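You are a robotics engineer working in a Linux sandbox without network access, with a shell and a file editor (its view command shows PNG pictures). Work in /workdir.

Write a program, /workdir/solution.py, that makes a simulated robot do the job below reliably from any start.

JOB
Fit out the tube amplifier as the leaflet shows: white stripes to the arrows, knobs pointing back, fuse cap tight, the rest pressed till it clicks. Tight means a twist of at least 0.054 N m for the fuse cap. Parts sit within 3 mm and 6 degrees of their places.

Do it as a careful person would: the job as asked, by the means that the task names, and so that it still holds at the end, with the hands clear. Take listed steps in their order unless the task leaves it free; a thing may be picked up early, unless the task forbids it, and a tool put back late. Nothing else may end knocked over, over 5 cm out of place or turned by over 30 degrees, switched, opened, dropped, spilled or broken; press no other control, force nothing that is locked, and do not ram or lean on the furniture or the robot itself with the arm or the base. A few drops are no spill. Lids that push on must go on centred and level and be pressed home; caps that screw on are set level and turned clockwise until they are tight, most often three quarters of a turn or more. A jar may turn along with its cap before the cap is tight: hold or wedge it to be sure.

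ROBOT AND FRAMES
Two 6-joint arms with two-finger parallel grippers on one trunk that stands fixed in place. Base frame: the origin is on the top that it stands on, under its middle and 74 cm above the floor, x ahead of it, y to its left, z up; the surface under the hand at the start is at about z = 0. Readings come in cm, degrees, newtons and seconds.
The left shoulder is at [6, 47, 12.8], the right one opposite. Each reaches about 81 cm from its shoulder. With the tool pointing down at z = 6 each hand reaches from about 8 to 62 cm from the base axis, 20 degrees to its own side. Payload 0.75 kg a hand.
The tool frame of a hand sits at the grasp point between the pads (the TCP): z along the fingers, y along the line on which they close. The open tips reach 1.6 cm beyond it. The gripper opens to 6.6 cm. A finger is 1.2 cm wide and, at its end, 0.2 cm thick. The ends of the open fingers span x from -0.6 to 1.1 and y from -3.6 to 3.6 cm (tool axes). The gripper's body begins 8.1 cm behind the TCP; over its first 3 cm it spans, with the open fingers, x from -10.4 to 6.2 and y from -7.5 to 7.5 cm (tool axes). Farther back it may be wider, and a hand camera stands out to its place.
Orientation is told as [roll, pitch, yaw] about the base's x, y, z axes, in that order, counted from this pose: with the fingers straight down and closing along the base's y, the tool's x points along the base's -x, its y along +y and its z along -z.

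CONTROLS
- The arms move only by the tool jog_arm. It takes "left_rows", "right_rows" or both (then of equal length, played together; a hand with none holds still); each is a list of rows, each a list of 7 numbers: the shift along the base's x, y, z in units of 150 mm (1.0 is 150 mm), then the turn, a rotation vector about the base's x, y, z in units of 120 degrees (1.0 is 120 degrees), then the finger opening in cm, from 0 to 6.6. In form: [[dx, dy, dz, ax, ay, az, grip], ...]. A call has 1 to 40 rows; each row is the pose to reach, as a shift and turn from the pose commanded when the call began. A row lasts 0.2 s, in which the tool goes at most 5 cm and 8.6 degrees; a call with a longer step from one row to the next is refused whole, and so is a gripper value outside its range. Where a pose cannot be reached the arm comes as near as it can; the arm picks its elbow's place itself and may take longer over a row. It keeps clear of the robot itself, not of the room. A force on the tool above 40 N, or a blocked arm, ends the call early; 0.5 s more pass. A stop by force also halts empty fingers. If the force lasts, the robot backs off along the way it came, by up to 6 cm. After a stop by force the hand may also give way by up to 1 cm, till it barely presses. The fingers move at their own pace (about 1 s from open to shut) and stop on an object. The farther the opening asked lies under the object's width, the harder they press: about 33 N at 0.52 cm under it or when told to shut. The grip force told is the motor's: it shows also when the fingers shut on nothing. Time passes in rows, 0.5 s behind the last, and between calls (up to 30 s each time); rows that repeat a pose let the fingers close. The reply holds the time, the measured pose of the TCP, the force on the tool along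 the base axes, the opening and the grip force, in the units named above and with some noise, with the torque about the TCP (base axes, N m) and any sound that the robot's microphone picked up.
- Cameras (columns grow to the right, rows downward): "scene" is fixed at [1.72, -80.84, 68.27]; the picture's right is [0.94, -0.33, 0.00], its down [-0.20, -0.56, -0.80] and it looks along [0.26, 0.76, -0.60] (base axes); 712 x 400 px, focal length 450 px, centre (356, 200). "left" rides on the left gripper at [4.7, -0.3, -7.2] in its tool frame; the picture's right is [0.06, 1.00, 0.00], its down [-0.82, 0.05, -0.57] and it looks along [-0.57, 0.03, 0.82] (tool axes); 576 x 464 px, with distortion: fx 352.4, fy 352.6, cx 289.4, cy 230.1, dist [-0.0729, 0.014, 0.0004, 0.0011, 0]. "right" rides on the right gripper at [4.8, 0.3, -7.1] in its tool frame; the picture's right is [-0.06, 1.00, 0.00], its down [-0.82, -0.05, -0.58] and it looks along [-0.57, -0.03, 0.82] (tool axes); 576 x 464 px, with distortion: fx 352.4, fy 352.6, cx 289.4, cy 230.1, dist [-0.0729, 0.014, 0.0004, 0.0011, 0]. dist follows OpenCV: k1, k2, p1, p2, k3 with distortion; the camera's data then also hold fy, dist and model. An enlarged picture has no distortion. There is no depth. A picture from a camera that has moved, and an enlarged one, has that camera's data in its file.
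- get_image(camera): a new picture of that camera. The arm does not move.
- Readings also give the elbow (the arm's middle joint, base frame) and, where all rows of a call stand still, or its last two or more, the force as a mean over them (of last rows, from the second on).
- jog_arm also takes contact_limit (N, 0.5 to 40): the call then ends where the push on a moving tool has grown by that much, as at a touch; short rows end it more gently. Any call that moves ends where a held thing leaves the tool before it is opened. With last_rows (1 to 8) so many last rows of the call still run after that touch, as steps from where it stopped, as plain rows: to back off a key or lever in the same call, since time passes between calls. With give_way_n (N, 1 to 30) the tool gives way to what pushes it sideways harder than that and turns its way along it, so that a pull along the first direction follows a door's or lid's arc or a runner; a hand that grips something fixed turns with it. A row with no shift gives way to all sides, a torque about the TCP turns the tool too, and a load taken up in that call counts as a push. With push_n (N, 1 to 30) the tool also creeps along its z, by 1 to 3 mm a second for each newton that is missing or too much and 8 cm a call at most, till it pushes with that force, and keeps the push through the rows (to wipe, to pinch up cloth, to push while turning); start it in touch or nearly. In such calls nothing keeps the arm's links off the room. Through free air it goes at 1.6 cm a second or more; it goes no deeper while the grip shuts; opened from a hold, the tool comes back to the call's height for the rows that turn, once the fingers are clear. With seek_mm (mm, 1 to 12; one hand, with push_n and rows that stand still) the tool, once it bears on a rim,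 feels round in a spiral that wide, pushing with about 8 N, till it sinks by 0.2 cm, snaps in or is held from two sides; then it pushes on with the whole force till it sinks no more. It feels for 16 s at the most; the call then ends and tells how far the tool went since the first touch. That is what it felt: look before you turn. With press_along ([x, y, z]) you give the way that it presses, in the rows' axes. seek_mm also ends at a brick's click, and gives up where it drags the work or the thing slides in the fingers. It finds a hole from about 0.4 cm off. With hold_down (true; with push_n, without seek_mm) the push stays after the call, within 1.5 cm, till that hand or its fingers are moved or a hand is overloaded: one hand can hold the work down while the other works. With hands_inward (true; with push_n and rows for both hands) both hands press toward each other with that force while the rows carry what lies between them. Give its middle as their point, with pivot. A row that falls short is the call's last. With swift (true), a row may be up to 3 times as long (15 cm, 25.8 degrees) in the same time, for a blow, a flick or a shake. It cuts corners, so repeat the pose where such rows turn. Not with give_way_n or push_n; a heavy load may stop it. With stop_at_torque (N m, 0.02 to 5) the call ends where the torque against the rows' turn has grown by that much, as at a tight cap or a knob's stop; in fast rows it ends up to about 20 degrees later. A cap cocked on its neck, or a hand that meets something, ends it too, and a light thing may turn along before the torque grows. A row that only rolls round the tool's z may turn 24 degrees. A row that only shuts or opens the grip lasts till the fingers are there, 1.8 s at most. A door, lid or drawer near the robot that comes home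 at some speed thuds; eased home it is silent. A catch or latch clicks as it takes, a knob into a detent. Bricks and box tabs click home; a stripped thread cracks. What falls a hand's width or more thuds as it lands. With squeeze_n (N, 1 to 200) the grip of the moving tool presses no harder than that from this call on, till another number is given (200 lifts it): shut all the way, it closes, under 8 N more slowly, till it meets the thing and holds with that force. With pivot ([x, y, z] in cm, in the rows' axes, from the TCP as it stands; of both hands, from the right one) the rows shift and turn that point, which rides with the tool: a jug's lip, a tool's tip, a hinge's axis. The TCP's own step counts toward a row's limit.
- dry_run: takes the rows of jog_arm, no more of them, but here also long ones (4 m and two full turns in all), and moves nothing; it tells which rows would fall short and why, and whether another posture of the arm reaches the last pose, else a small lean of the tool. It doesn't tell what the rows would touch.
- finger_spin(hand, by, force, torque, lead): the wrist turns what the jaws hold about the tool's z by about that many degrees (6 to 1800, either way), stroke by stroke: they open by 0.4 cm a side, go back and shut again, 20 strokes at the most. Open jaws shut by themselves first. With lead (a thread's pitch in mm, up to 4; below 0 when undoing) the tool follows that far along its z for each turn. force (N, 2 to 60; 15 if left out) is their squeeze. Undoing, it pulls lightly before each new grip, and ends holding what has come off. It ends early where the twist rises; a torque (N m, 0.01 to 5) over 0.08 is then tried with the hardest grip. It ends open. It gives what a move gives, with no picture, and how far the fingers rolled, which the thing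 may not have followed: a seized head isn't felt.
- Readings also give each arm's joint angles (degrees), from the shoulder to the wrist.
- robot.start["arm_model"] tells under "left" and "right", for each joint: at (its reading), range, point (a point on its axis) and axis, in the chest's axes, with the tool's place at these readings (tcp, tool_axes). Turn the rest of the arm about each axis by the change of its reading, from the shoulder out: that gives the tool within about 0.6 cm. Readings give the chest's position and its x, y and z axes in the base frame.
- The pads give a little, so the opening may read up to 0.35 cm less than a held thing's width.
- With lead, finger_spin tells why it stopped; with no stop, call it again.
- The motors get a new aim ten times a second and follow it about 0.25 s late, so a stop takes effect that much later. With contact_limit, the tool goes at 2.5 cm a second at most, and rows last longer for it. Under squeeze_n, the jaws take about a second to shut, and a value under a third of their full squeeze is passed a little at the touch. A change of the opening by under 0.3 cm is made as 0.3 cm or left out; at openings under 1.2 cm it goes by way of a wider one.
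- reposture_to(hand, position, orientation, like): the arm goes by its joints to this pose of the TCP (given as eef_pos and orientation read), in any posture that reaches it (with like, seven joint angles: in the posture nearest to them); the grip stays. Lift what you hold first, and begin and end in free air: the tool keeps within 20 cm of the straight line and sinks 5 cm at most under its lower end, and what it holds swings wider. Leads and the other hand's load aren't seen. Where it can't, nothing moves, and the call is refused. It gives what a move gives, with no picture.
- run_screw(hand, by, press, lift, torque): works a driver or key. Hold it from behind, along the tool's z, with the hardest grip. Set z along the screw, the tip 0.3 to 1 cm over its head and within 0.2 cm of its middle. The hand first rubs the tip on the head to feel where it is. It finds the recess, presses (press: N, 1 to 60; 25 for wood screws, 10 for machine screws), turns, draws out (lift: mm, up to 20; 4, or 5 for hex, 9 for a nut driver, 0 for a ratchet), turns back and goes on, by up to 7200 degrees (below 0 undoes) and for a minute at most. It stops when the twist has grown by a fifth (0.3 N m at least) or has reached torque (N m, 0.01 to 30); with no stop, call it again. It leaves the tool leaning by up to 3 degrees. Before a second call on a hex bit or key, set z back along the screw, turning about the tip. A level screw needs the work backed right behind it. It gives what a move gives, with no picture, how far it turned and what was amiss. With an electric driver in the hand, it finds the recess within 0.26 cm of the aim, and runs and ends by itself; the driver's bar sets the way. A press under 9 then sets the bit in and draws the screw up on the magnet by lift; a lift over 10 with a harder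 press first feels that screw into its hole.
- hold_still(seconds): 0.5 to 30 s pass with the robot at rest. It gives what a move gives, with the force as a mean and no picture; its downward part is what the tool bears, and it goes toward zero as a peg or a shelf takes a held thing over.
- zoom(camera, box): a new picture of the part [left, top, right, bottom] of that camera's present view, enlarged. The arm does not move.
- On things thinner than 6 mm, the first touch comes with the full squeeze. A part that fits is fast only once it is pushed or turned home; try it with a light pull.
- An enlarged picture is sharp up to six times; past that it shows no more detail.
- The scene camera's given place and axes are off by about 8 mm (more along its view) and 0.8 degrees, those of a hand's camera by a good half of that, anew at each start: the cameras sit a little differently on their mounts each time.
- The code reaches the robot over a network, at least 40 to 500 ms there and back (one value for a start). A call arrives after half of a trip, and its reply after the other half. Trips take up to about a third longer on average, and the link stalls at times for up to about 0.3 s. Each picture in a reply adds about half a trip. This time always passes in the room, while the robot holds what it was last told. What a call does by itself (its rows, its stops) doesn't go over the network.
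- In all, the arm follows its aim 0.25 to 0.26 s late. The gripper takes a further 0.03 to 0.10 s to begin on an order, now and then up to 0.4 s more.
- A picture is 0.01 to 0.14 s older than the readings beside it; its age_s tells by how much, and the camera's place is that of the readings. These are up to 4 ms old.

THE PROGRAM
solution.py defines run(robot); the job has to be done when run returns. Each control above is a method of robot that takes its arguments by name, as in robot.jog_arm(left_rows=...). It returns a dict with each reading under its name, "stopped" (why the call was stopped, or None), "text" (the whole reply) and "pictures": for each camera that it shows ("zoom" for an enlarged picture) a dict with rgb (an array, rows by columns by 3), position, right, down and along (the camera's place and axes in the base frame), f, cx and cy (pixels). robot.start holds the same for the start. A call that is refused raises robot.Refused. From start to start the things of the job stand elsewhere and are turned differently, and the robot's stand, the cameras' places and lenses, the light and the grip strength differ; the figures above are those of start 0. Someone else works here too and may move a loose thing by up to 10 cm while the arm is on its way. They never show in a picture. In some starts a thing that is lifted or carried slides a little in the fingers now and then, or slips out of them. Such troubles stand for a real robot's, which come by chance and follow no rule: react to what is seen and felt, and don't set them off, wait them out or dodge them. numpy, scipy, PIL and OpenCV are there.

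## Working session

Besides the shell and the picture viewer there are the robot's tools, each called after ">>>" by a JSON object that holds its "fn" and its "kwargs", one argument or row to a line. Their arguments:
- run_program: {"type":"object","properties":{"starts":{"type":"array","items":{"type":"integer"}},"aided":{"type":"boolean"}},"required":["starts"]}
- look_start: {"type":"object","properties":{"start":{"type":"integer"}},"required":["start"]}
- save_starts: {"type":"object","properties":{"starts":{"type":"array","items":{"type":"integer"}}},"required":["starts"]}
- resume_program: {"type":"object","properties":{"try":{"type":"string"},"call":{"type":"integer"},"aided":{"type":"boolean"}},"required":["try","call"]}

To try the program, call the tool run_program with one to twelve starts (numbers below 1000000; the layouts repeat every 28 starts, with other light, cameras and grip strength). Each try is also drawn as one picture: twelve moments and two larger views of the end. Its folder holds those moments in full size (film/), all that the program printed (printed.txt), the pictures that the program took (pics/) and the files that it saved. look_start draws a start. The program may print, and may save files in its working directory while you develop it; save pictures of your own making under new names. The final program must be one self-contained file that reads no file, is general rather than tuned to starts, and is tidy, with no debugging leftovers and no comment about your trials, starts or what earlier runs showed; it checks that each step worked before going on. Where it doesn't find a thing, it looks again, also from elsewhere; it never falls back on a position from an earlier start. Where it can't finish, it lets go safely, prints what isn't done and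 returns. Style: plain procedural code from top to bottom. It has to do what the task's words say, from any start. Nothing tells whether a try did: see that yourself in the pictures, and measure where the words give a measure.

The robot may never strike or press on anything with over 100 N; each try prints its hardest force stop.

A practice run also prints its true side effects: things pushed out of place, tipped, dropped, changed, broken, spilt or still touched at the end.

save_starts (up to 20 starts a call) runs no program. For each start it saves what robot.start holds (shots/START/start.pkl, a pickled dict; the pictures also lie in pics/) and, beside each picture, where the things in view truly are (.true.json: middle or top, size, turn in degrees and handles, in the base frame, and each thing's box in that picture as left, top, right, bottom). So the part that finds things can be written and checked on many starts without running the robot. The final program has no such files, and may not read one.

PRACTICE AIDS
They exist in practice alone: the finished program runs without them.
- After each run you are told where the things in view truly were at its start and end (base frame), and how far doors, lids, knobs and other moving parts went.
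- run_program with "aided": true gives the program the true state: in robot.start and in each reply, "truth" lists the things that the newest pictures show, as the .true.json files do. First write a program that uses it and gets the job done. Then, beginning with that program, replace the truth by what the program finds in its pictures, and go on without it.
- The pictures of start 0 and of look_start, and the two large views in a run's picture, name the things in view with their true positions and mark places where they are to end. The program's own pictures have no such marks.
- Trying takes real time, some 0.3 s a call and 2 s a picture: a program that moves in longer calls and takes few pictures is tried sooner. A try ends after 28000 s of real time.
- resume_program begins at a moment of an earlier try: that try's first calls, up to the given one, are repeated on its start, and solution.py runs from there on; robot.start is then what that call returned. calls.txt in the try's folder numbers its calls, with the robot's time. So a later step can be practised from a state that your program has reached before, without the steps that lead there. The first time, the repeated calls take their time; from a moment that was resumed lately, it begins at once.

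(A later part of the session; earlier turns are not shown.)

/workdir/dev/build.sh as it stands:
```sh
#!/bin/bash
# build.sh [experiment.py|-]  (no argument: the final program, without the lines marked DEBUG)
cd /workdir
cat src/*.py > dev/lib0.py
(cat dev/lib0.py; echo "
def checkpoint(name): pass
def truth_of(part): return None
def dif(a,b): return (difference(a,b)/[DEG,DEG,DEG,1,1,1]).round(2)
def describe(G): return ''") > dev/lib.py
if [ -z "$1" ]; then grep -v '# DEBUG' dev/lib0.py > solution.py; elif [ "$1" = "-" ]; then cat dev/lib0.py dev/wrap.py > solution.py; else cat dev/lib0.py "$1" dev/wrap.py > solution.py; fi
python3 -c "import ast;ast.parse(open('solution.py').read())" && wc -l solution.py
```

```bash
cd /workdir; cp -r src backup/src_10; cd dev; ./build.sh; cd ..; grep -n "DEBUG" src/* | wc -l; grep -n "DEBUG" src/*| cut -c1-170 | head -70; cat dev/wrap.py
```

```text
2403 solution.py
27
src/09_setup.py:94:    print('  chassis', [len(places) for _, places, _ in sightings], dif(before, world['chassis']))  # DEBUG
src/09_setup.py:148:        print(hand, world[hand]['told_mount'][:3, 3], world[hand]['told_shift'], world[hand]['fingers'][:3, 3])  # DEBUG
src/10_looking.py:150:    print('  rest fit', round(fit, 2), truth_of(part))  # DEBUG
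src/10_looking.py:182:    before = pose_of(part)  # DEBUG
src/10_looking.py:184:    print('  held', round(fit, 2), angle and round(angle / DEG, 1), dif(before, pose), truth_of(part))  # DEBUG
src/10_looking.py:196:            print('  stands', round(fit, 2), dif(seat_of(part['job']), part['pose']), truth_of(part))  # DEBUG
src/12_handling.py:40:    print('  relook', round(fit, 2), difference(pose, seen)[3:].round(2))  # DEBUG
src/12_handling.py:83:    print('  pick', hand, describe(grip[0]), grip[2], cost.round(1))  # DEBUG
src/12_handling.py:115:    print('  set down', pose[:3, 3], pose[Z, Z].round(1))  # DEBUG
src/12_handling.py:148:    print('  pass', taker, describe(grasps[best]), costs[best].round(1), place[:3, 3].round())  # DEBUG
src/12_handling.py:188:            print('  hover', part['holder'], cost.round(1), (joints_for(part['holder'], planned)[0] / DEG).round())  # DEBUG
src/13_seating.py:31:    trace = []  # DEBUG
src/13_seating.py:35:        trace.append(f'{off[Z]:.2f}:{push:.0f}' + ('' if length(off[:2]) < 0.1 else f'({length(off[:2]):.2f})'))  # DEBUG
src/13_seating.py:44:    print('  ', ' '.join(trace), 'CLICK' * world['clicked'])  # DEBUG
src/13_seating.py:65:        print('     dab', aside, off)  # DEBUG
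src/13_seating.py:82:        checkpoint(f'hover{JOBS.index(job)}')  # DEBUG
src/13_seating.py:114:    print('  top', hand, round(tilt[best] / DEG), costs[side, best].round(1))  # DEBUG
src/13_seating.py:133:        print('  no click at', off)  # DEBUG
src/13_seating.py:174:    print('  pulled', from_seat(part, seat), world[hand]['force'], world['clicked'])  # DEBUG
src/13_seating.py:196:    trace = []  # DEBUG
src/13_seating.py:201:        trace.append((-np.dot(reply[hand + '_ft_torque'], tool_pose(hand)[:3, Z]), length(tool_pose(hand)[:2, 3] - start[:2]), length(world[hand]['f
src/13_seating.py:204:    print('  twist', np.array(trace)[:, 0], np.array(trace).max(0)[1:], end=' ')  # DEBUG
src/13_seating.py:226:        print(truth_of(dict(part, pose=seat)))  # DEBUG
src/14_job.py:20:            print('  clearing', kind)  # DEBUG
src/14_job.py:120:        print('==', name, setbacks)  # DEBUG
src/14_job.py:147:        checkpoint('job0')  # DEBUG
src/14_job.py:151:            checkpoint(f'job{len(JOBS) - len(left_to_do)}')  # DEBUG


# ======== development harness ========
import pickle, time, traceback, os
np.set_printoptions(precision=2, suppress=True, linewidth=200)
LOG=[]; NOTES={}
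def _strip(r): return {k:({c:{a:b for a,b in p.items() if a!='rgb'} for c,p in v.items()} if k=='pictures' else v) for k,v in r.items()}
class Proxy:
    def __init__(s,robot):
        s._r=robot; s.start=robot.start; s.Refused=robot.Refused; LOG.append(('start',{},_strip(robot.start))); s.truth={}
        s._note(robot.start)
    def _note(s,r): s.last=r
    def __getattr__(s,name):
        def call(**kw):
            try: r=getattr(s._r,name)(**kw)
            except s.Refused as e:
                print('REFUSED',name,str(e)[:300]); LOG.append((name,kw,str(e))); raise
            LOG.append((name,kw,_strip(r))); s._note(r)
            if name not in('get_image','zoom','dry_run'):
                extra=[l for l in r['text'].split('\n') if l.strip() and not l.startswith(('left_','right_','chest','time_s','right joints','left joints','stops so far','stopped in'))]
                if extra or r['stopped']: print(f'  [{len(LOG)-1} {name}]',r['stopped'],' | '.join(extra)[:400])
            return r
        return call
def _clean(x):
    if isinstance(x,dict): return {k:_clean(v) for k,v in x.items() if k not in('robot','plan','marks') and not (isinstance(v,np.ndarray) and v.size>20000)}
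    if isinstance(x,(list,tuple)): return [_clean(v) for v in x]
    return x
_main=globals().get('experiment') or run
import builtins, resource, copy
_out=[]; EPISODES=[]; _open=[]
def print(*a,**k):
    if not _out: _out.append(open('debug.txt','w',buffering=1))
    builtins.print(*a,**k,file=_out[0])
def _hook(name):
    f=globals()[name]
    def g(*a,**k):
        e=dict(name=name,call=len(LOG)-1,pictures=[],state=_clean(({k:v for k,v in world.items() if k not in('passes','grasps','marks')},a)),error=None)
        e['index']=[i for i,p in enumerate(world['parts']) if any(p is x for x in a)]; EPISODES.append(e); _open.append(e)
        if name=='survey': e['state']=(e['state'][0],None); e['pictures']=[_bare(p) for p in a[0]]
        try: return f(*a,**k)
        except Setback as x: e['error']=str(x); raise
        finally: _open.pop(); e['after']=_clean(world['parts']); e['end']=len(LOG)-1
    globals()[name]=g
def _bare(p): return copy.deepcopy({k:v for k,v in p.items() if k not in('rgb','robot')})
for _n in('measure_resting','measure_held','measure_standing','close_on','survey'): _hook(_n)
_take=take_picture
def take_picture(*a):
    p=_take(*a); p['call']=len(LOG)-1
    if _open: _open[-1]['pictures'].append(_bare(p))
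    return p
def run(robot):
    t=time.process_time()
    try: _main(Proxy(robot))
    except Exception: print(traceback.format_exc()[-1500:]); builtins.print(traceback.format_exc()[-500:])
    finally:
        pickle.dump((LOG,_clean(world),_clean(NOTES)),open('log.pkl','wb')); pickle.dump(EPISODES,open('episodes.pkl','wb'))
        print('calls',len(LOG),'cpu %.0f'%(time.process_time()-t)); L=open('debug.txt').read().split('\n')
        builtins.print(' | '.join(l[:70] for l in L if l[:1].isalpha() and not l.startswith(('checkpoint','left [','right [','calib')))[-500:],'rss',resource.getrusage(0).ru_maxrss//1000)
BASE=[0]
def checkpoint(name):
    W=_clean({k:v for k,v in world.items() if k not in('passes','grasps')}); n=len(LOG)-1+BASE[0]
    pickle.dump((n,W),open(f'cp_{name}.pkl','wb')); print(f'checkpoint {name} call {n}')
def restore(robot,path):
    n,W=pickle.load(open('/workdir/runs/'+path,'rb')); BASE[0]=n
    world.clear(); world.update(W); world.update(robot=robot,marks=deck_marks(draw_deck()),passes={},grasps={})
    for h in HANDS: world[h]['lens']['rgb']=np.zeros((464,576,3),np.uint8)
    for h in HANDS: world[h].setdefault('strain',np.zeros(6)); world[h].setdefault('told_shift',np.zeros(3))
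    world.setdefault('clicks',0); world.setdefault('tried',[])
    for p in world['parts']:
        if p['holder']: p.setdefault('width',world[p['holder']]['width'])
    take_readings(robot.start)
TRUE={'capacitor':'filter','rectifier':'brown','power':'black','preamp':'small','shield':'tube shield','cap':'fuse cap','jewel':'pilot','knob':'pointer','fuse':'glass fuse'}
def truth_of(part):
    """true middle (calibrated frame) minus believed, tilt, yaw - from the last reply with truth"""
    ch=None; hit=None
    for e in LOG[::-1]:
        if not isinstance(e[2],dict): continue
        for t in e[2].get('truth') or []:
            if 'chassis' in t['name'] and ch is None: ch=t
        if hit is None:
            c=[t for t in e[2].get('truth') or [] if t['name'].startswith(TRUE[part['kind']])]
            if c: hit=c
        if ch and hit: break
    if not(ch and hit): return None
    W=world['chassis']@shift(-.1,.3,0)@inverse(shift(*ch['centre'][:2],0)@turn(Z,ch['yaw']*DEG)); mid=apply(pose_of(part),middle_of(part['kind']))
    t=min(hit,key=lambda t:length(apply(W,t['centre'])-mid))
    return f"{(apply(W,t['centre'])-mid).round(2)} t{t['tilt']} y{t['yaw']:.0f}"
def state(part,seat,tag=''):
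    h=part['holder']; p=inverse(seat)@pose_of(part); r=LOG[-1][2]
    print(f'{tag} pos {p[:3,3]} rot {(rotation_vector(p)/DEG).round(1)} F {world[h]["force"]@seat[:3,:3]} w {world[h]["width"]}')
def dif(a,b): return (difference(a,b)/[DEG,DEG,DEG,1,1,1]).round(2)
def describe(G):
    p=apply(G,(0,0,1.)); return f'h{p[2]:.1f}/t{np.arccos(-G[2,2])/DEG:.0f}/a{(heading(G[:3,1])/DEG-90)%360:.0f}'+('/end' if abs(G[2,1])>.7 else '')
```

```bash
cd /workdir/dev; ./build.sh -
```

```text
2523 solution.py
```

>>> {"fn": "run_program", "kwargs": {
  "starts": [174,162,163,179,177,166,159,160,164],
  "aided": true
}}

```text
start 174: the program ran to its end; ended at 3397 s after 1440 calls; force stops 0; side effects: none; picture: runs/046_start174/film.png
truly, at the start (base frame, cm): amplifier chassis middle [27.5, 2.0, 5.9], turned -90.0 degrees; filter capacitor middle [28.9, 33.1, 4.9], turned -90.0 degrees; brown-based rectifier tube middle [44.7, 37.1, 2.1], turned 16.0 degrees; black-based power tube middle [44.2, 13.7, 1.6], turned 82.0 degrees; black-based power tube middle [6.6, 22.8, 1.6], turned 135.0 degrees; small preamp tube middle [19.0, 39.5, 1.0], turned 167.0 degrees; small preamp tube middle [24.1, 40.8, 1.0], turned -146.0 degrees; tube shield middle [46.0, 5.5, 1.4], turned -172.0 degrees; tube shield middle [45.6, -12.4, 1.4], turned 99.0 degrees; pointer knob middle [5.5, -9.6, 1.0], turned -32.0 degrees; pointer knob middle [29.4, -29.8, 1.0], turned 140.0 degrees; drilled tube block middle [29.0, 29.5, 1.0], turned -90.0 degrees
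truly, at the end (base frame, cm): amplifier chassis middle [27.5, 2.0, 5.9], turned -90.0 degrees; filter capacitor middle [34.5, -8.0, 9.5], turned -87.0 degrees; brown-based rectifier tube middle [27.3, -10.8, 11.3], turned -90.0 degrees; black-based power tube middle [27.3, -4.0, 10.1], turned -90.0 degrees; black-based power tube middle [27.3, 2.4, 10.1], turned -91.0 degrees; small preamp tube middle [27.3, 14.8, 8.1], turned -38.0 degrees; tube shield middle [27.3, 8.8, 8.2], turned -15.0 degrees; tube shield middle [27.3, 14.8, 8.2], turned 90.0 degrees; fuse cap middle [20.7, -9.2, 7.4], turned -84.0 degrees; pilot lamp jewel middle [20.7, -2.0, 6.3], turned 147.0 degrees; pointer knob middle [20.9, 6.0, 6.6], turned -86.0 degrees; pointer knob middle [20.9, 13.5, 6.6], turned -90.0 degrees; drilled tube block middle [29.0, 29.5, 1.0], turned -90.0 degrees
knob: the knob is no longer where it was seen | All parts are fitted. | calls 1441 cpu 125 rss 324

start 162: the program ran to its end; ended at 3093 s after 1280 calls; force stops 0; side effects: none; picture: runs/046_start162/film.png
truly, at the start (base frame, cm): amplifier chassis middle [35.6, -0.8, 5.9], turned 178.0 degrees; glass fuse middle [26.5, 19.5, 2.0], turned -90.0 degrees; filter capacitor middle [11.7, 15.1, 1.8], turned -31.0 degrees; brown-based rectifier tube middle [49.5, 15.2, 2.1], turned 61.0 degrees; black-based power tube middle [45.7, 33.3, 1.6], turned -63.0 degrees; black-based power tube middle [31.0, 33.8, 1.6], turned -85.0 degrees; small preamp tube middle [47.2, 23.1, 1.0], turned 112.0 degrees; small preamp tube middle [25.7, 39.3, 1.0], turned 87.0 degrees; tube shield middle [29.1, -18.9, 1.4], turned 119.0 degrees; tube shield middle [15.4, -16.3, 1.4], turned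 -12.0 degrees; fuse cap middle [32.1, -40.5, 1.4], turned 126.0 degrees; pilot lamp jewel middle [50.9, -25.5, 0.9], turned 129.0 degrees; pointer knob middle [36.6, -25.5, 1.0], turned 149.0 degrees; pointer knob middle [34.3, -48.6, 1.0], turned 148.0 degrees; drilled tube block middle [34.0, 19.5, 1.0], turned -90.0 degrees; amplifier leaflet middle [66.9, -7.0, 13.3], turned -91.0 degrees
truly, at the end (base frame, cm): amplifier chassis middle [35.6, -0.8, 5.9], turned 178.0 degrees; filter capacitor middle [25.4, -7.3, 9.5], turned 177.0 degrees; brown-based rectifier tube middle [22.8, -0.2, 11.3], turned 178.0 degrees; black-based power tube middle [36.0, -0.6, 10.1], turned 179.0 degrees; black-based power tube middle [29.6, -0.4, 10.1], turned 178.0 degrees; small preamp tube middle [42.4, -0.8, 8.1], turned -64.0 degrees; tube shield middle [48.4, -1.0, 8.2], turned 43.0 degrees; tube shield middle [42.4, -0.8, 8.2], turned -91.0 degrees; fuse cap middle [24.6, 6.3, 7.4], turned 20.0 degrees; pilot lamp jewel middle [31.8, 6.1, 6.3], turned 168.0 degrees; pointer knob middle [39.8, 5.7, 6.6], turned 178.0 degrees; pointer knob middle [47.3, 5.4, 6.6], turned 177.0 degrees; drilled tube block middle [34.0, 19.5, 1.0], turned -90.0 degrees
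preamp: the preamp is no longer where it was seen | All parts are fitted. | calls 1281 cpu 123 rss 314

start 163: the program ran to its end; ended at 2627 s after 1214 calls; force stops 0; side effects: none; picture: runs/046_start163/film.png
truly, at the start (base frame, cm): amplifier chassis middle [31.3, 2.8, 5.9], turned -91.0 degrees; filter capacitor middle [22.2, 38.1, 1.7], turned 86.0 degrees; brown-based rectifier tube middle [10.5, 17.0, 2.1], turned -172.0 degrees; black-based power tube middle [48.6, 42.9, 1.9], turned 111.0 degrees; black-based power tube middle [47.5, 2.2, 1.6], turned -44.0 degrees; small preamp tube middle [29.3, 43.3, 1.1], turned -2.0 degrees; small preamp tube middle [48.8, 22.9, 1.0], turned 62.0 degrees; tube shield middle [39.0, -23.7, 1.4], turned -82.0 degrees; tube shield middle [48.7, -16.0, 1.4], turned 165.0 degrees; fuse cap middle [19.5, -34.7, 1.4], turned -50.0 degrees; pilot lamp jewel middle [31.9, -22.1, 0.9], turned 26.0 degrees; pointer knob middle [15.6, -9.6, 1.0], turned -116.0 degrees; pointer knob middle [20.1, -18.6, 1.0], turned 85.0 degrees; drilled tube block middle [37.8, 32.4, 1.0], turned -93.0 degrees; amplifier leaflet middle [65.5, 3.4, 13.3], turned -96.0 degrees
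truly, at the end (base frame, cm): amplifier chassis middle [31.3, 2.8, 5.9], turned -91.0 degrees; filter capacitor middle [37.8, -7.3, 9.5], turned -91.0 degrees; brown-based rectifier tube middle [30.8, -10.0, 11.3], turned -91.0 degrees; black-based power tube middle [31.1, 3.2, 10.1], turned -92.0 degrees; black-based power tube middle [30.9, -3.2, 10.1], turned -92.0 degrees; small preamp tube middle [31.2, 9.6, 8.1], turned 163.0 degrees; tube shield middle [31.2, 9.6, 8.2], turned -166.0 degrees; tube shield middle [31.3, 15.6, 8.2], turned 112.0 degrees; fuse cap middle [24.2, -8.2, 7.4], turned -104.0 degrees; pilot lamp jewel middle [24.4, -1.0, 6.3], turned -131.0 degrees; pointer knob middle [24.8, 7.0, 6.6], turned -91.0 degrees; pointer knob middle [24.9, 14.5, 6.6], turned -91.0 degrees; drilled tube block middle [37.8, 32.4, 1.0], turned -93.0 degrees
All parts are fitted. | calls 1215 cpu 103 rss 318

start 179: the program ran to its end; ended at 3090 s after 1191 calls; force stops 0; side effects: none; picture: runs/046_start179/film.png
truly, at the start (base frame, cm): amplifier chassis middle [23.2, -4.9, 5.9], turned 91.0 degrees; filter capacitor middle [49.1, 32.4, 1.8], turned 134.0 degrees; brown-based rectifier tube middle [11.3, 32.1, 2.1], turned 116.0 degrees; black-based power tube middle [21.0, 41.0, 1.6], turned 131.0 degrees; black-based power tube middle [16.3, 19.0, 1.6], turned 149.0 degrees; small preamp tube middle [42.0, 15.9, 1.0], turned 27.0 degrees; small preamp tube middle [22.1, 19.5, 4.1], turned -90.0 degrees; tube shield middle [40.9, -12.8, 1.4], turned 163.0 degrees; tube shield middle [32.2, -29.4, 1.4], turned -81.0 degrees; fuse cap middle [26.1, -37.8, 1.4], turned 145.0 degrees; pilot lamp jewel middle [47.8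, -27.6, 0.9], turned 167.0 degrees; pointer knob middle [37.6, -3.1, 1.0], turned 153.0 degrees; pointer knob middle [18.1, -33.6, 1.0], turned -18.0 degrees; drilled tube block middle [29.0, 24.5, 1.0], turned -90.0 degrees; amplifier leaflet middle [58.0, -0.9, 13.3], turned -88.0 degrees
truly, at the end (base frame, cm): amplifier chassis middle [23.2, -4.9, 5.9], turned 91.0 degrees; filter capacitor middle [16.2, 5.0, 9.5], turned 88.0 degrees; brown-based rectifier tube middle [23.3, 7.9, 11.3], turned 91.0 degrees; black-based power tube middle [23.4, 1.1, 10.1], turned 91.0 degrees; black-based power tube middle [23.4, -5.3, 10.1], turned 90.0 degrees; tube shield middle [23.6, -17.7, 8.2], turned -74.0 degrees; tube shield middle [23.5, -11.7, 8.2], turned -73.0 degrees; fuse cap middle [29.9, 6.4, 7.4], turned 54.0 degrees; pilot lamp jewel middle [30.0, -0.8, 6.3], turned -56.0 degrees; pointer knob middle [30.0, -16.3, 6.6], turned 92.0 degrees; pointer knob middle [29.9, -8.8, 6.6], turned 90.0 degrees; drilled tube block middle [29.0, 24.6, 1.0], turned -90.0 degrees
All parts are fitted. | calls 1192 cpu 104 rss 315

start 177: the program ran to its end; ended at 3174 s after 1403 calls; force stops 0; side effects: none; picture: runs/046_start177/film.png
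truly, at the start (base frame, cm): amplifier chassis middle [17.5, 2.0, 5.9], turned -90.0 degrees; filter capacitor middle [1.6, 22.4, 1.8], turned 115.0 degrees; brown-based rectifier tube middle [34.6, -0.3, 2.1], turned 18.0 degrees; black-based power tube middle [35.0, 19.2, 1.6], turned -15.0 degrees; black-based power tube middle [33.8, 10.1, 1.6], turned 103.0 degrees; small preamp tube middle [32.1, 39.3, 1.0], turned -129.0 degrees; small preamp tube middle [3.7, 11.6, 1.0], turned -21.0 degrees; tube shield middle [37.4, -33.1, 1.4], turned 97.0 degrees; tube shield middle [15.0, -24.5, 1.4], turned -64.0 degrees; fuse cap middle [3.0, -28.7, 1.4], turned -12.0 degrees; pilot lamp jewel middle [4.3, -13.6, 0.9], turned 105.0 degrees; pointer knob middle [28.4, -18.7, 1.0], turned -136.0 degrees; pointer knob middle [22.5, -21.6, 1.0], turned 150.0 degrees; amplifier leaflet middle [50.8, -3.1, 13.3], turned -94.0 degrees; drilled tube block middle [21.9, 27.0, 1.0], turned -89.0 degrees
truly, at the end (base frame, cm): amplifier chassis middle [17.5, 2.0, 5.9], turned -90.0 degrees; filter capacitor middle [24.3, -8.0, 9.5], turned -91.0 degrees; brown-based rectifier tube middle [17.3, -10.8, 11.3], turned -91.0 degrees; black-based power tube middle [17.3, -4.0, 10.1], turned -90.0 degrees; black-based power tube middle [17.3, 2.4, 10.1], turned -91.0 degrees; small preamp tube middle [17.3, 8.8, 8.1], turned -2.0 degrees; tube shield middle [17.3, 14.8, 8.2], turned -44.0 degrees; tube shield middle [17.3, 8.8, 8.2], turned 28.0 degrees; fuse cap middle [10.7, -9.2, 7.4], turned 144.0 degrees; pilot lamp jewel middle [10.7, -2.0, 6.3], turned 145.0 degrees; pointer knob middle [10.9, 6.0, 6.6], turned -89.0 degrees; pointer knob middle [10.9, 13.5, 6.6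], turned -89.0 degrees; drilled tube block middle [21.8, 27.0, 1.0], turned -89.0 degrees
power: the power is no longer where it was seen | power: the power slipped out of the fingers | All parts are fitted. | calls 1404 cpu 165 rss 327

start 166: the program ran to its end; ended at 2902 s after 1232 calls; force stops 0; side effects: none; picture: runs/046_start166/film.png
truly, at the start (base frame, cm): amplifier chassis middle [20.1, -8.5, 5.9], turned -92.0 degrees; filter capacitor middle [45.7, 21.6, 1.8], turned -179.0 degrees; brown-based rectifier tube middle [51.5, 14.5, 2.1], turned -166.0 degrees; black-based power tube middle [36.4, 8.1, 1.6], turned -107.0 degrees; black-based power tube middle [42.2, -14.1, 1.6], turned 23.0 degrees; small preamp tube middle [26.0, 33.3, 1.0], turned 19.0 degrees; small preamp tube middle [44.2, -8.5, 1.0], turned -49.0 degrees; tube shield middle [38.0, -30.5, 1.4], turned 19.0 degrees; tube shield middle [7.4, -29.3, 1.4], turned 164.0 degrees; fuse cap middle [54.9, -42.4, 1.4], turned 157.0 degrees; pilot lamp jewel middle [35.4, -23.4, 0.9], turned -150.0 degrees; pointer knob middle [39.7, -4.0, 1.0], turned -111.0 degrees; pointer knob middle [24.0, -43.0, 1.0], turned -99.0 degrees; drilled tube block middle [31.5, 21.3, 1.0], turned -106.0 degrees; amplifier leaflet middle [65.2, -15.2, 13.3], turned -89.0 degrees
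truly, at the end (base frame, cm): amplifier chassis middle [20.1, -8.5, 5.9], turned -92.0 degrees; filter capacitor middle [26.5, -18.8, 9.5], turned -94.0 degrees; brown-based rectifier tube middle [19.4, -21.3, 11.3], turned -92.0 degrees; black-based power tube middle [19.9, -8.1, 10.1], turned -92.0 degrees; black-based power tube middle [19.7, -14.5, 10.1], turned -93.0 degrees; tube shield middle [20.4, 4.3, 8.2], turned 133.0 degrees; tube shield middle [20.1, -1.7, 8.2], turned 178.0 degrees; fuse cap middle [12.9, -19.5, 7.4], turned -138.0 degrees; pilot lamp jewel middle [13.2, -12.3, 6.3], turned -179.0 degrees; pointer knob middle [13.9, 3.2, 6.6], turned -94.0 degrees; pointer knob middle [13.6, -4.3, 6.6], turned -92.0 degrees; drilled tube block middle [31.5, 21.3, 1.0], turned -106.0 degrees
jewel: the jewel is not where it was | All parts are fitted. | calls 1233 cpu 121 rss 316

start 159: the program ran to its end; ended at 4008 s after 1636 calls; force stops 0; side effects: none; picture: runs/046_start159/film.png
truly, at the start (base frame, cm): amplifier chassis middle [32.7, 10.0, 5.9], turned 89.0 degrees; filter capacitor middle [46.7, 13.8, 1.8], turned -176.0 degrees; brown-based rectifier tube middle [12.3, 25.1, 2.1], turned -158.0 degrees; black-based power tube middle [49.8, 7.1, 1.6], turned 106.0 degrees; black-based power tube middle [23.7, 52.3, 1.6], turned 65.0 degrees; small preamp tube middle [49.6, 28.6, 1.0], turned -148.0 degrees; small preamp tube middle [46.2, 23.6, 1.0], turned -144.0 degrees; tube shield middle [15.2, 9.3, 1.4], turned -45.0 degrees; tube shield middle [40.9, -22.7, 1.4], turned -88.0 degrees; fuse cap middle [26.8, -12.0, 1.4], turned -177.0 degrees; pilot lamp jewel middle [49.6, -14.3, 0.9], turned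 93.0 degrees; pointer knob middle [51.4, -5.0, 1.0], turned 130.0 degrees; pointer knob middle [30.4, -17.3, 1.0], turned 65.0 degrees; drilled tube block middle [34.4, 38.1, 1.0], turned -89.0 degrees; amplifier leaflet middle [65.7, 8.5, 13.3], turned -88.0 degrees
truly, at the end (base frame, cm): amplifier chassis middle [32.7, 10.0, 5.9], turned 89.0 degrees; filter capacitor middle [26.1, 20.1, 9.5], turned 89.0 degrees; brown-based rectifier tube middle [33.2, 22.8, 11.3], turned 89.0 degrees; black-based power tube middle [33.0, 16.0, 10.1], turned 89.0 degrees; black-based power tube middle [32.9, 9.6, 10.1], turned 89.0 degrees; tube shield middle [32.7, 3.2, 8.2], turned 15.0 degrees; tube shield middle [32.6, -2.8, 8.2], turned -76.0 degrees; fuse cap middle [39.8, 21.0, 7.4], turned -151.0 degrees; pilot lamp jewel middle [39.6, 13.8, 6.3], turned 117.0 degrees; pointer knob middle [39.2, 5.8, 6.6], turned 89.0 degrees; pointer knob middle [39.0, -1.7, 6.6], turned 89.0 degrees; drilled tube block middle [34.4, 38.1, 1.0], turned -89.0 degrees
rectifier: no grasp of the rectifier that would fit it has come about | All parts are fitted. | calls 1637 cpu 116 rss 330

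start 160: the program ran to its end; ended at 4334 s after 1588 calls; force stops 0; side effects: none; picture: runs/046_start160/film.png
truly, at the start (base frame, cm): amplifier chassis middle [19.1, -3.6, 5.9], turned 100.0 degrees; filter capacitor middle [23.3, 39.4, 1.8], turned -67.0 degrees; brown-based rectifier tube middle [11.7, 24.8, 2.1], turned 117.0 degrees; black-based power tube middle [51.9, 24.5, 1.6], turned -137.0 degrees; black-based power tube middle [41.9, 18.5, 1.6], turned 158.0 degrees; small preamp tube middle [40.2, 7.3, 1.0], turned -178.0 degrees; small preamp tube middle [17.7, 21.3, 1.0], turned 155.0 degrees; tube shield middle [26.5, -36.5, 1.4], turned -162.0 degrees; tube shield middle [37.0, -9.5, 1.4], turned 172.0 degrees; fuse cap middle [22.0, -29.3, 1.4], turned 21.0 degrees; pilot lamp jewel middle [38.0, -1.1, 0.9], turned 140.0 degrees; pointer knob middle [42.6, -20.1, 1.0], turned -76.0 degrees; pointer knob middle [5.5, -30.0, 1.0], turned -169.0 degrees; drilled tube block middle [29.0, 24.5, 1.0], turned -90.0 degrees; amplifier leaflet middle [56.7, -3.7, 13.3], turned -91.0 degrees
truly, at the end (base frame, cm): amplifier chassis middle [19.1, -3.6, 5.9], turned 100.0 degrees; filter capacitor middle [10.7, 5.1, 9.5], turned 102.0 degrees; brown-based rectifier tube middle [17.1, 9.1, 11.3], turned 100.0 degrees; black-based power tube middle [18.3, 2.4, 10.1], turned 100.0 degrees; black-based power tube middle [19.3, -3.9, 10.1], turned 99.0 degrees; tube shield middle [21.4, -16.2, 8.2], turned -50.0 degrees; tube shield middle [20.4, -10.2, 8.2], turned 175.0 degrees; fuse cap middle [23.9, 8.6, 7.4], turned 113.0 degrees; pilot lamp jewel middle [25.1, 1.5, 6.3], turned -34.0 degrees; pointer knob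 middle [27.5, -13.8, 6.6], turned 100.0 degrees; pointer knob middle [26.3, -6.4, 6.6], turned 100.0 degrees; drilled tube block middle [29.0, 24.5, 1.0], turned -90.0 degrees
power: no grasp of the power that would fit it has come about | All parts are fitted. | calls 1589 cpu 125 rss 322

start 164: the program ran to its end; ended at 2862 s after 1246 calls; force stops 0; side effects: none; picture: runs/046_start164/film.png
truly, at the start (base frame, cm): amplifier chassis middle [32.5, 2.0, 5.9], turned -90.0 degrees; glass fuse middle [26.5, 29.5, 2.0], turned -90.0 degrees; filter capacitor middle [14.7, 33.2, 1.8], turned -30.0 degrees; brown-based rectifier tube middle [53.8, 38.0, 2.1], turned 21.0 degrees; black-based power tube middle [21.7, 29.5, 1.6], turned -179.0 degrees; black-based power tube middle [47.3, 6.7, 1.6], turned 7.0 degrees; small preamp tube middle [27.2, 42.2, 1.0], turned 89.0 degrees; small preamp tube middle [25.5, 21.1, 1.0], turned 3.0 degrees; tube shield middle [17.7, -31.5, 1.4], turned 173.0 degrees; tube shield middle [14.4, -7.6, 1.4], turned -34.0 degrees; fuse cap middle [45.4, -40.8, 1.4], turned -22.0 degrees; pilot lamp jewel middle [30.7, -34.8, 0.9], turned -116.0 degrees; pointer knob middle [37.7, -17.6, 1.0], turned 158.0 degrees; pointer knob middle [30.7, -23.4, 1.0], turned 102.0 degrees; drilled tube block middle [34.0, 29.5, 1.0], turned -90.0 degrees; amplifier leaflet middle [64.7, 5.8, 13.3], turned -91.0 degrees
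truly, at the end (base frame, cm): amplifier chassis middle [32.5, 2.0, 5.9], turned -90.0 degrees; filter capacitor middle [39.4, -8.0, 9.5], turned -90.0 degrees; brown-based rectifier tube middle [32.3, -10.8, 11.3], turned -90.0 degrees; black-based power tube middle [32.3, 2.4, 10.1], turned -91.0 degrees; black-based power tube middle [32.3, -4.0, 10.1], turned -91.0 degrees; small preamp tube middle [32.3, 8.8, 8.1], turned -31.0 degrees; tube shield middle [32.3, 8.8, 8.2], turned 30.0 degrees; tube shield middle [32.3, 14.8, 8.2], turned 76.0 degrees; fuse cap middle [25.7, -9.2, 7.4], turned -3.0 degrees; pilot lamp jewel middle [25.7, -2.0, 6.3], turned -50.0 degrees; pointer knob middle [25.9, 6.0, 6.6], turned -90.0 degrees; pointer knob middle [25.9, 13.5, 6.6], turned -90.0 degrees; drilled tube block middle [33.9, 29.7, 1.0], turned -91.0 degrees
All parts are fitted. | calls 1247 cpu 110 rss 323
```

```bash
cd /workdir/runs; awk '/^== rectifier|^== .*rect/{f=1} f' 046_start159/debug.txt | head -70 | cut -c1-200; echo ......; grep -n "^==" 046_start159/debug.txt | head -30
```

```text
== rectifier 0
  rest fit 0.74 [0.02 0.07 0.05] t84 y-158
  pick left h1.0/t75/a285 1.2 3.9
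  relook 0.76 [-0.08 -0.   -0.04]
  hover left 3.1 [ -12.    6.  145. -105.   66.  149.]
  held 0.72 None [ 0.31 -0.06  0.72 -0.01 -0.07  0.01] [-0.03 -0.09 -0.04] t1 y90
  held 0.75 None [-0.17  0.1   0.54  0.01  0.02  0.04] [-0.06 -0.19 -0.06] t96 y111
  held 0.74 None [ 0.24 -0.72 -0.32  0.02  0.01 -0.02] [-0.1  -0.08  0.04] t28 y56
  pass right h9.1/t60/a75 5.5 [26. 12. 17.]
  relook 0.73 [0.02 0.04 0.06]
  hover right 2.8 [68. 51. 35.  9. 34. -7.]
  held 0.77 None [-0.7   0.26  0.21  0.02  0.1   0.01] [ 0.04 -0.2  -0.02] t0 y-11
  held 0.75 None [ 0.16  0.18  0.   -0.03 -0.07  0.1 ] [-0.11 -0.17 -0.01] t58 y63
  held 0.71 None [ 0.08 -0.67  0.08  0.02  0.02 -0.09] [-0.25 -0.02  0.  ] t27 y10
  pass left h1.0/t45/a225 4.7 [24. -2. 15.]
  relook 0.8 [ 0.06  0.09 -0.1 ]
  hover left 1.6 [-20.  18. 102. -39.  88. 126.]
  held 0.72 None [ 0.58 -1.16 -0.21  0.1   0.13  0.03] [-0.03 -0.07 -0.09] t1 y-112
  held 0.7 None [ 0.34  1.8  -0.25  0.   -0.01 -0.13] [-0.06 -0.01 -0.01] t70 y-146
  held 0.79 None [-0.94  0.57 -1.93 -0.03  0.09  0.08] [-0.17 -0.02  0.08] t104 y-85
  pass right h1.3/t180/a30 5.9 [23. -6. 21.]
  relook 0.86 [ 0.05 -0.02  0.07]
  held 0.72 None [ 0.36 -0.2   0.25  0.04  0.1   0.01] [-0.23 -0.13  0.05] t86 y149
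  pass left h9.0/t0/a345 2.7 [ 42. -10.  19.]
  relook 0.82 [0.05 0.05 0.01]
  hover left 0.1 [-41.   3.  94.   1.  86. -26.]
  held 0.75 None [-0.33  0.3  -0.42 -0.08 -0.08  0.11] [ 0.02 -0.07 -0.08] t1 y149
  held 0.71 61.0 [ 0.24 -0.46  0.03  0.11 -0.01 -0.04] [-0.14 -0.08  0.01] t45 y27
rectifier: no grasp of the rectifier that would fit it has come about
== rectifier 1
  chassis [15, 10] [ 0.    0.    0.02 -0.    0.03  0.  ]
  hover left 0.1 [-41.   2.  94.   1.  85.  34.]
  held 0.75 None [ 0.27  0.25 -0.06  0.07 -0.05  0.05] [-0.03  0.05 -0.01] t0 y89
checkpoint hover1 call 440
   2.91:-1(0.19) 
   1.43:1 1.24:-1 0.94:-0 0.53:-0 
     dab [-0. -0.] [0.02 0.02 0.53]
  [452 jog_arm] None heard: snap
   0.53:-0 0.15:0 0.11:10(0.21) 0.12:6 0.10:11 0.08:16 0.09:17 0.00:18(0.12) CLICK
checkpoint job2 call 455
== power 0
  rest fit 0.71 [ 0.06 -0.03  0.05] t91 y65
  pick left h6.3/t60/a0 1.2 4.7
  relook 0.67 [-0.07  0.13 -0.02]
  held 0.7 81.1 [ 0.89  1.96 -0.54 -0.09  0.12  0.12] [-0.27 -0.04  0.03] t31 y85
  pass right h0.9/t45/a120 4.9 [31.  1. 15.]
  relook 0.74 [-0.03 -0.01 -0.02]
  hover right 1.7 [ 53.  46.  52.  44.  67. -75.]
  held 0.64 None [-1.12 -1.46 -0.37  0.06 -0.09 -0.03] [-0.08  0.04 -0.04] t2 y88
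  held 0.75 None [ 0.24 -0.69 -0.55 -0.01  0.02 -0.  ] [-0.06 -0.1  -0.01] t59 y137
  held 0.7 None [1.33 0.14 0.14 0.01 0.07 0.03] [-0.07 -0.03 -0.03] t20 y86
  pass left h6.3/t45/a225 4.5 [30. -3. 16.]
  relook 0.77 [ 0.06 -0.05 -0.  ]
  hover left 1.2 [-36.  25.  79. -44.  90. 105.]
  held 0.72 -99.6 [ 1.34 -0.41 -0.36  0.04  0.11  0.15] [-0.15 -0.09  0.  ] t1 y-12
  hover left 1.5 [-62.  -1. 116.  43.  30. -58.]
  held 0.72 0.0 [ 0.14 -0.29 -0.07  0.04  0.03 -0.02] [-0.04 -0.1   0.01] t1 y89
checkpoint hover2 call 574
   2.74:-0(0.13) 
   1.50:-1(0.20) 1.34:2(0.14) 0.95:0(0.12) 0.58:-1(0.11) 
     dab [-0. -0.] [-0.09 -0.06  0.58]
  [586 jog_arm] None heard: snap
   0.58:-1 0.21:1 0.08:4 0.07:10 0.07:9 -0.02:10 CLICK
checkpoint job3 call 589
== power 0
  rest fit 0.71 [-0.17 -0.26  0.01] t91 y106
  pick left h1.0/t90/a90 1.2 5.6
  relook 0.77 [ 0.01 -0.07 -0.01]
  held 0.64 None [ 0.76  1.02  1.31 -0.02  0.05 -0.07] [-0.12 -0.14  0.07] t37 y86
  pass right h6.3/t45/a270 4.2 [23. -0. 17.]
......
1:== getting ready 0
6:== capacitor 0
30:== rectifier 0
59:== rectifier 1
70:== power 0
94:== power 0
110:== preamp 0
126:== preamp 0
142:== shield 0
160:== shield 0
179:== fuse 0
192:== cap 0
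240:== jewel 0
253:== knob 0
267:== knob 0
287:== capacitor 0
289:== rectifier 0
291:== power 0
293:== power 0
295:== letting go 0
```

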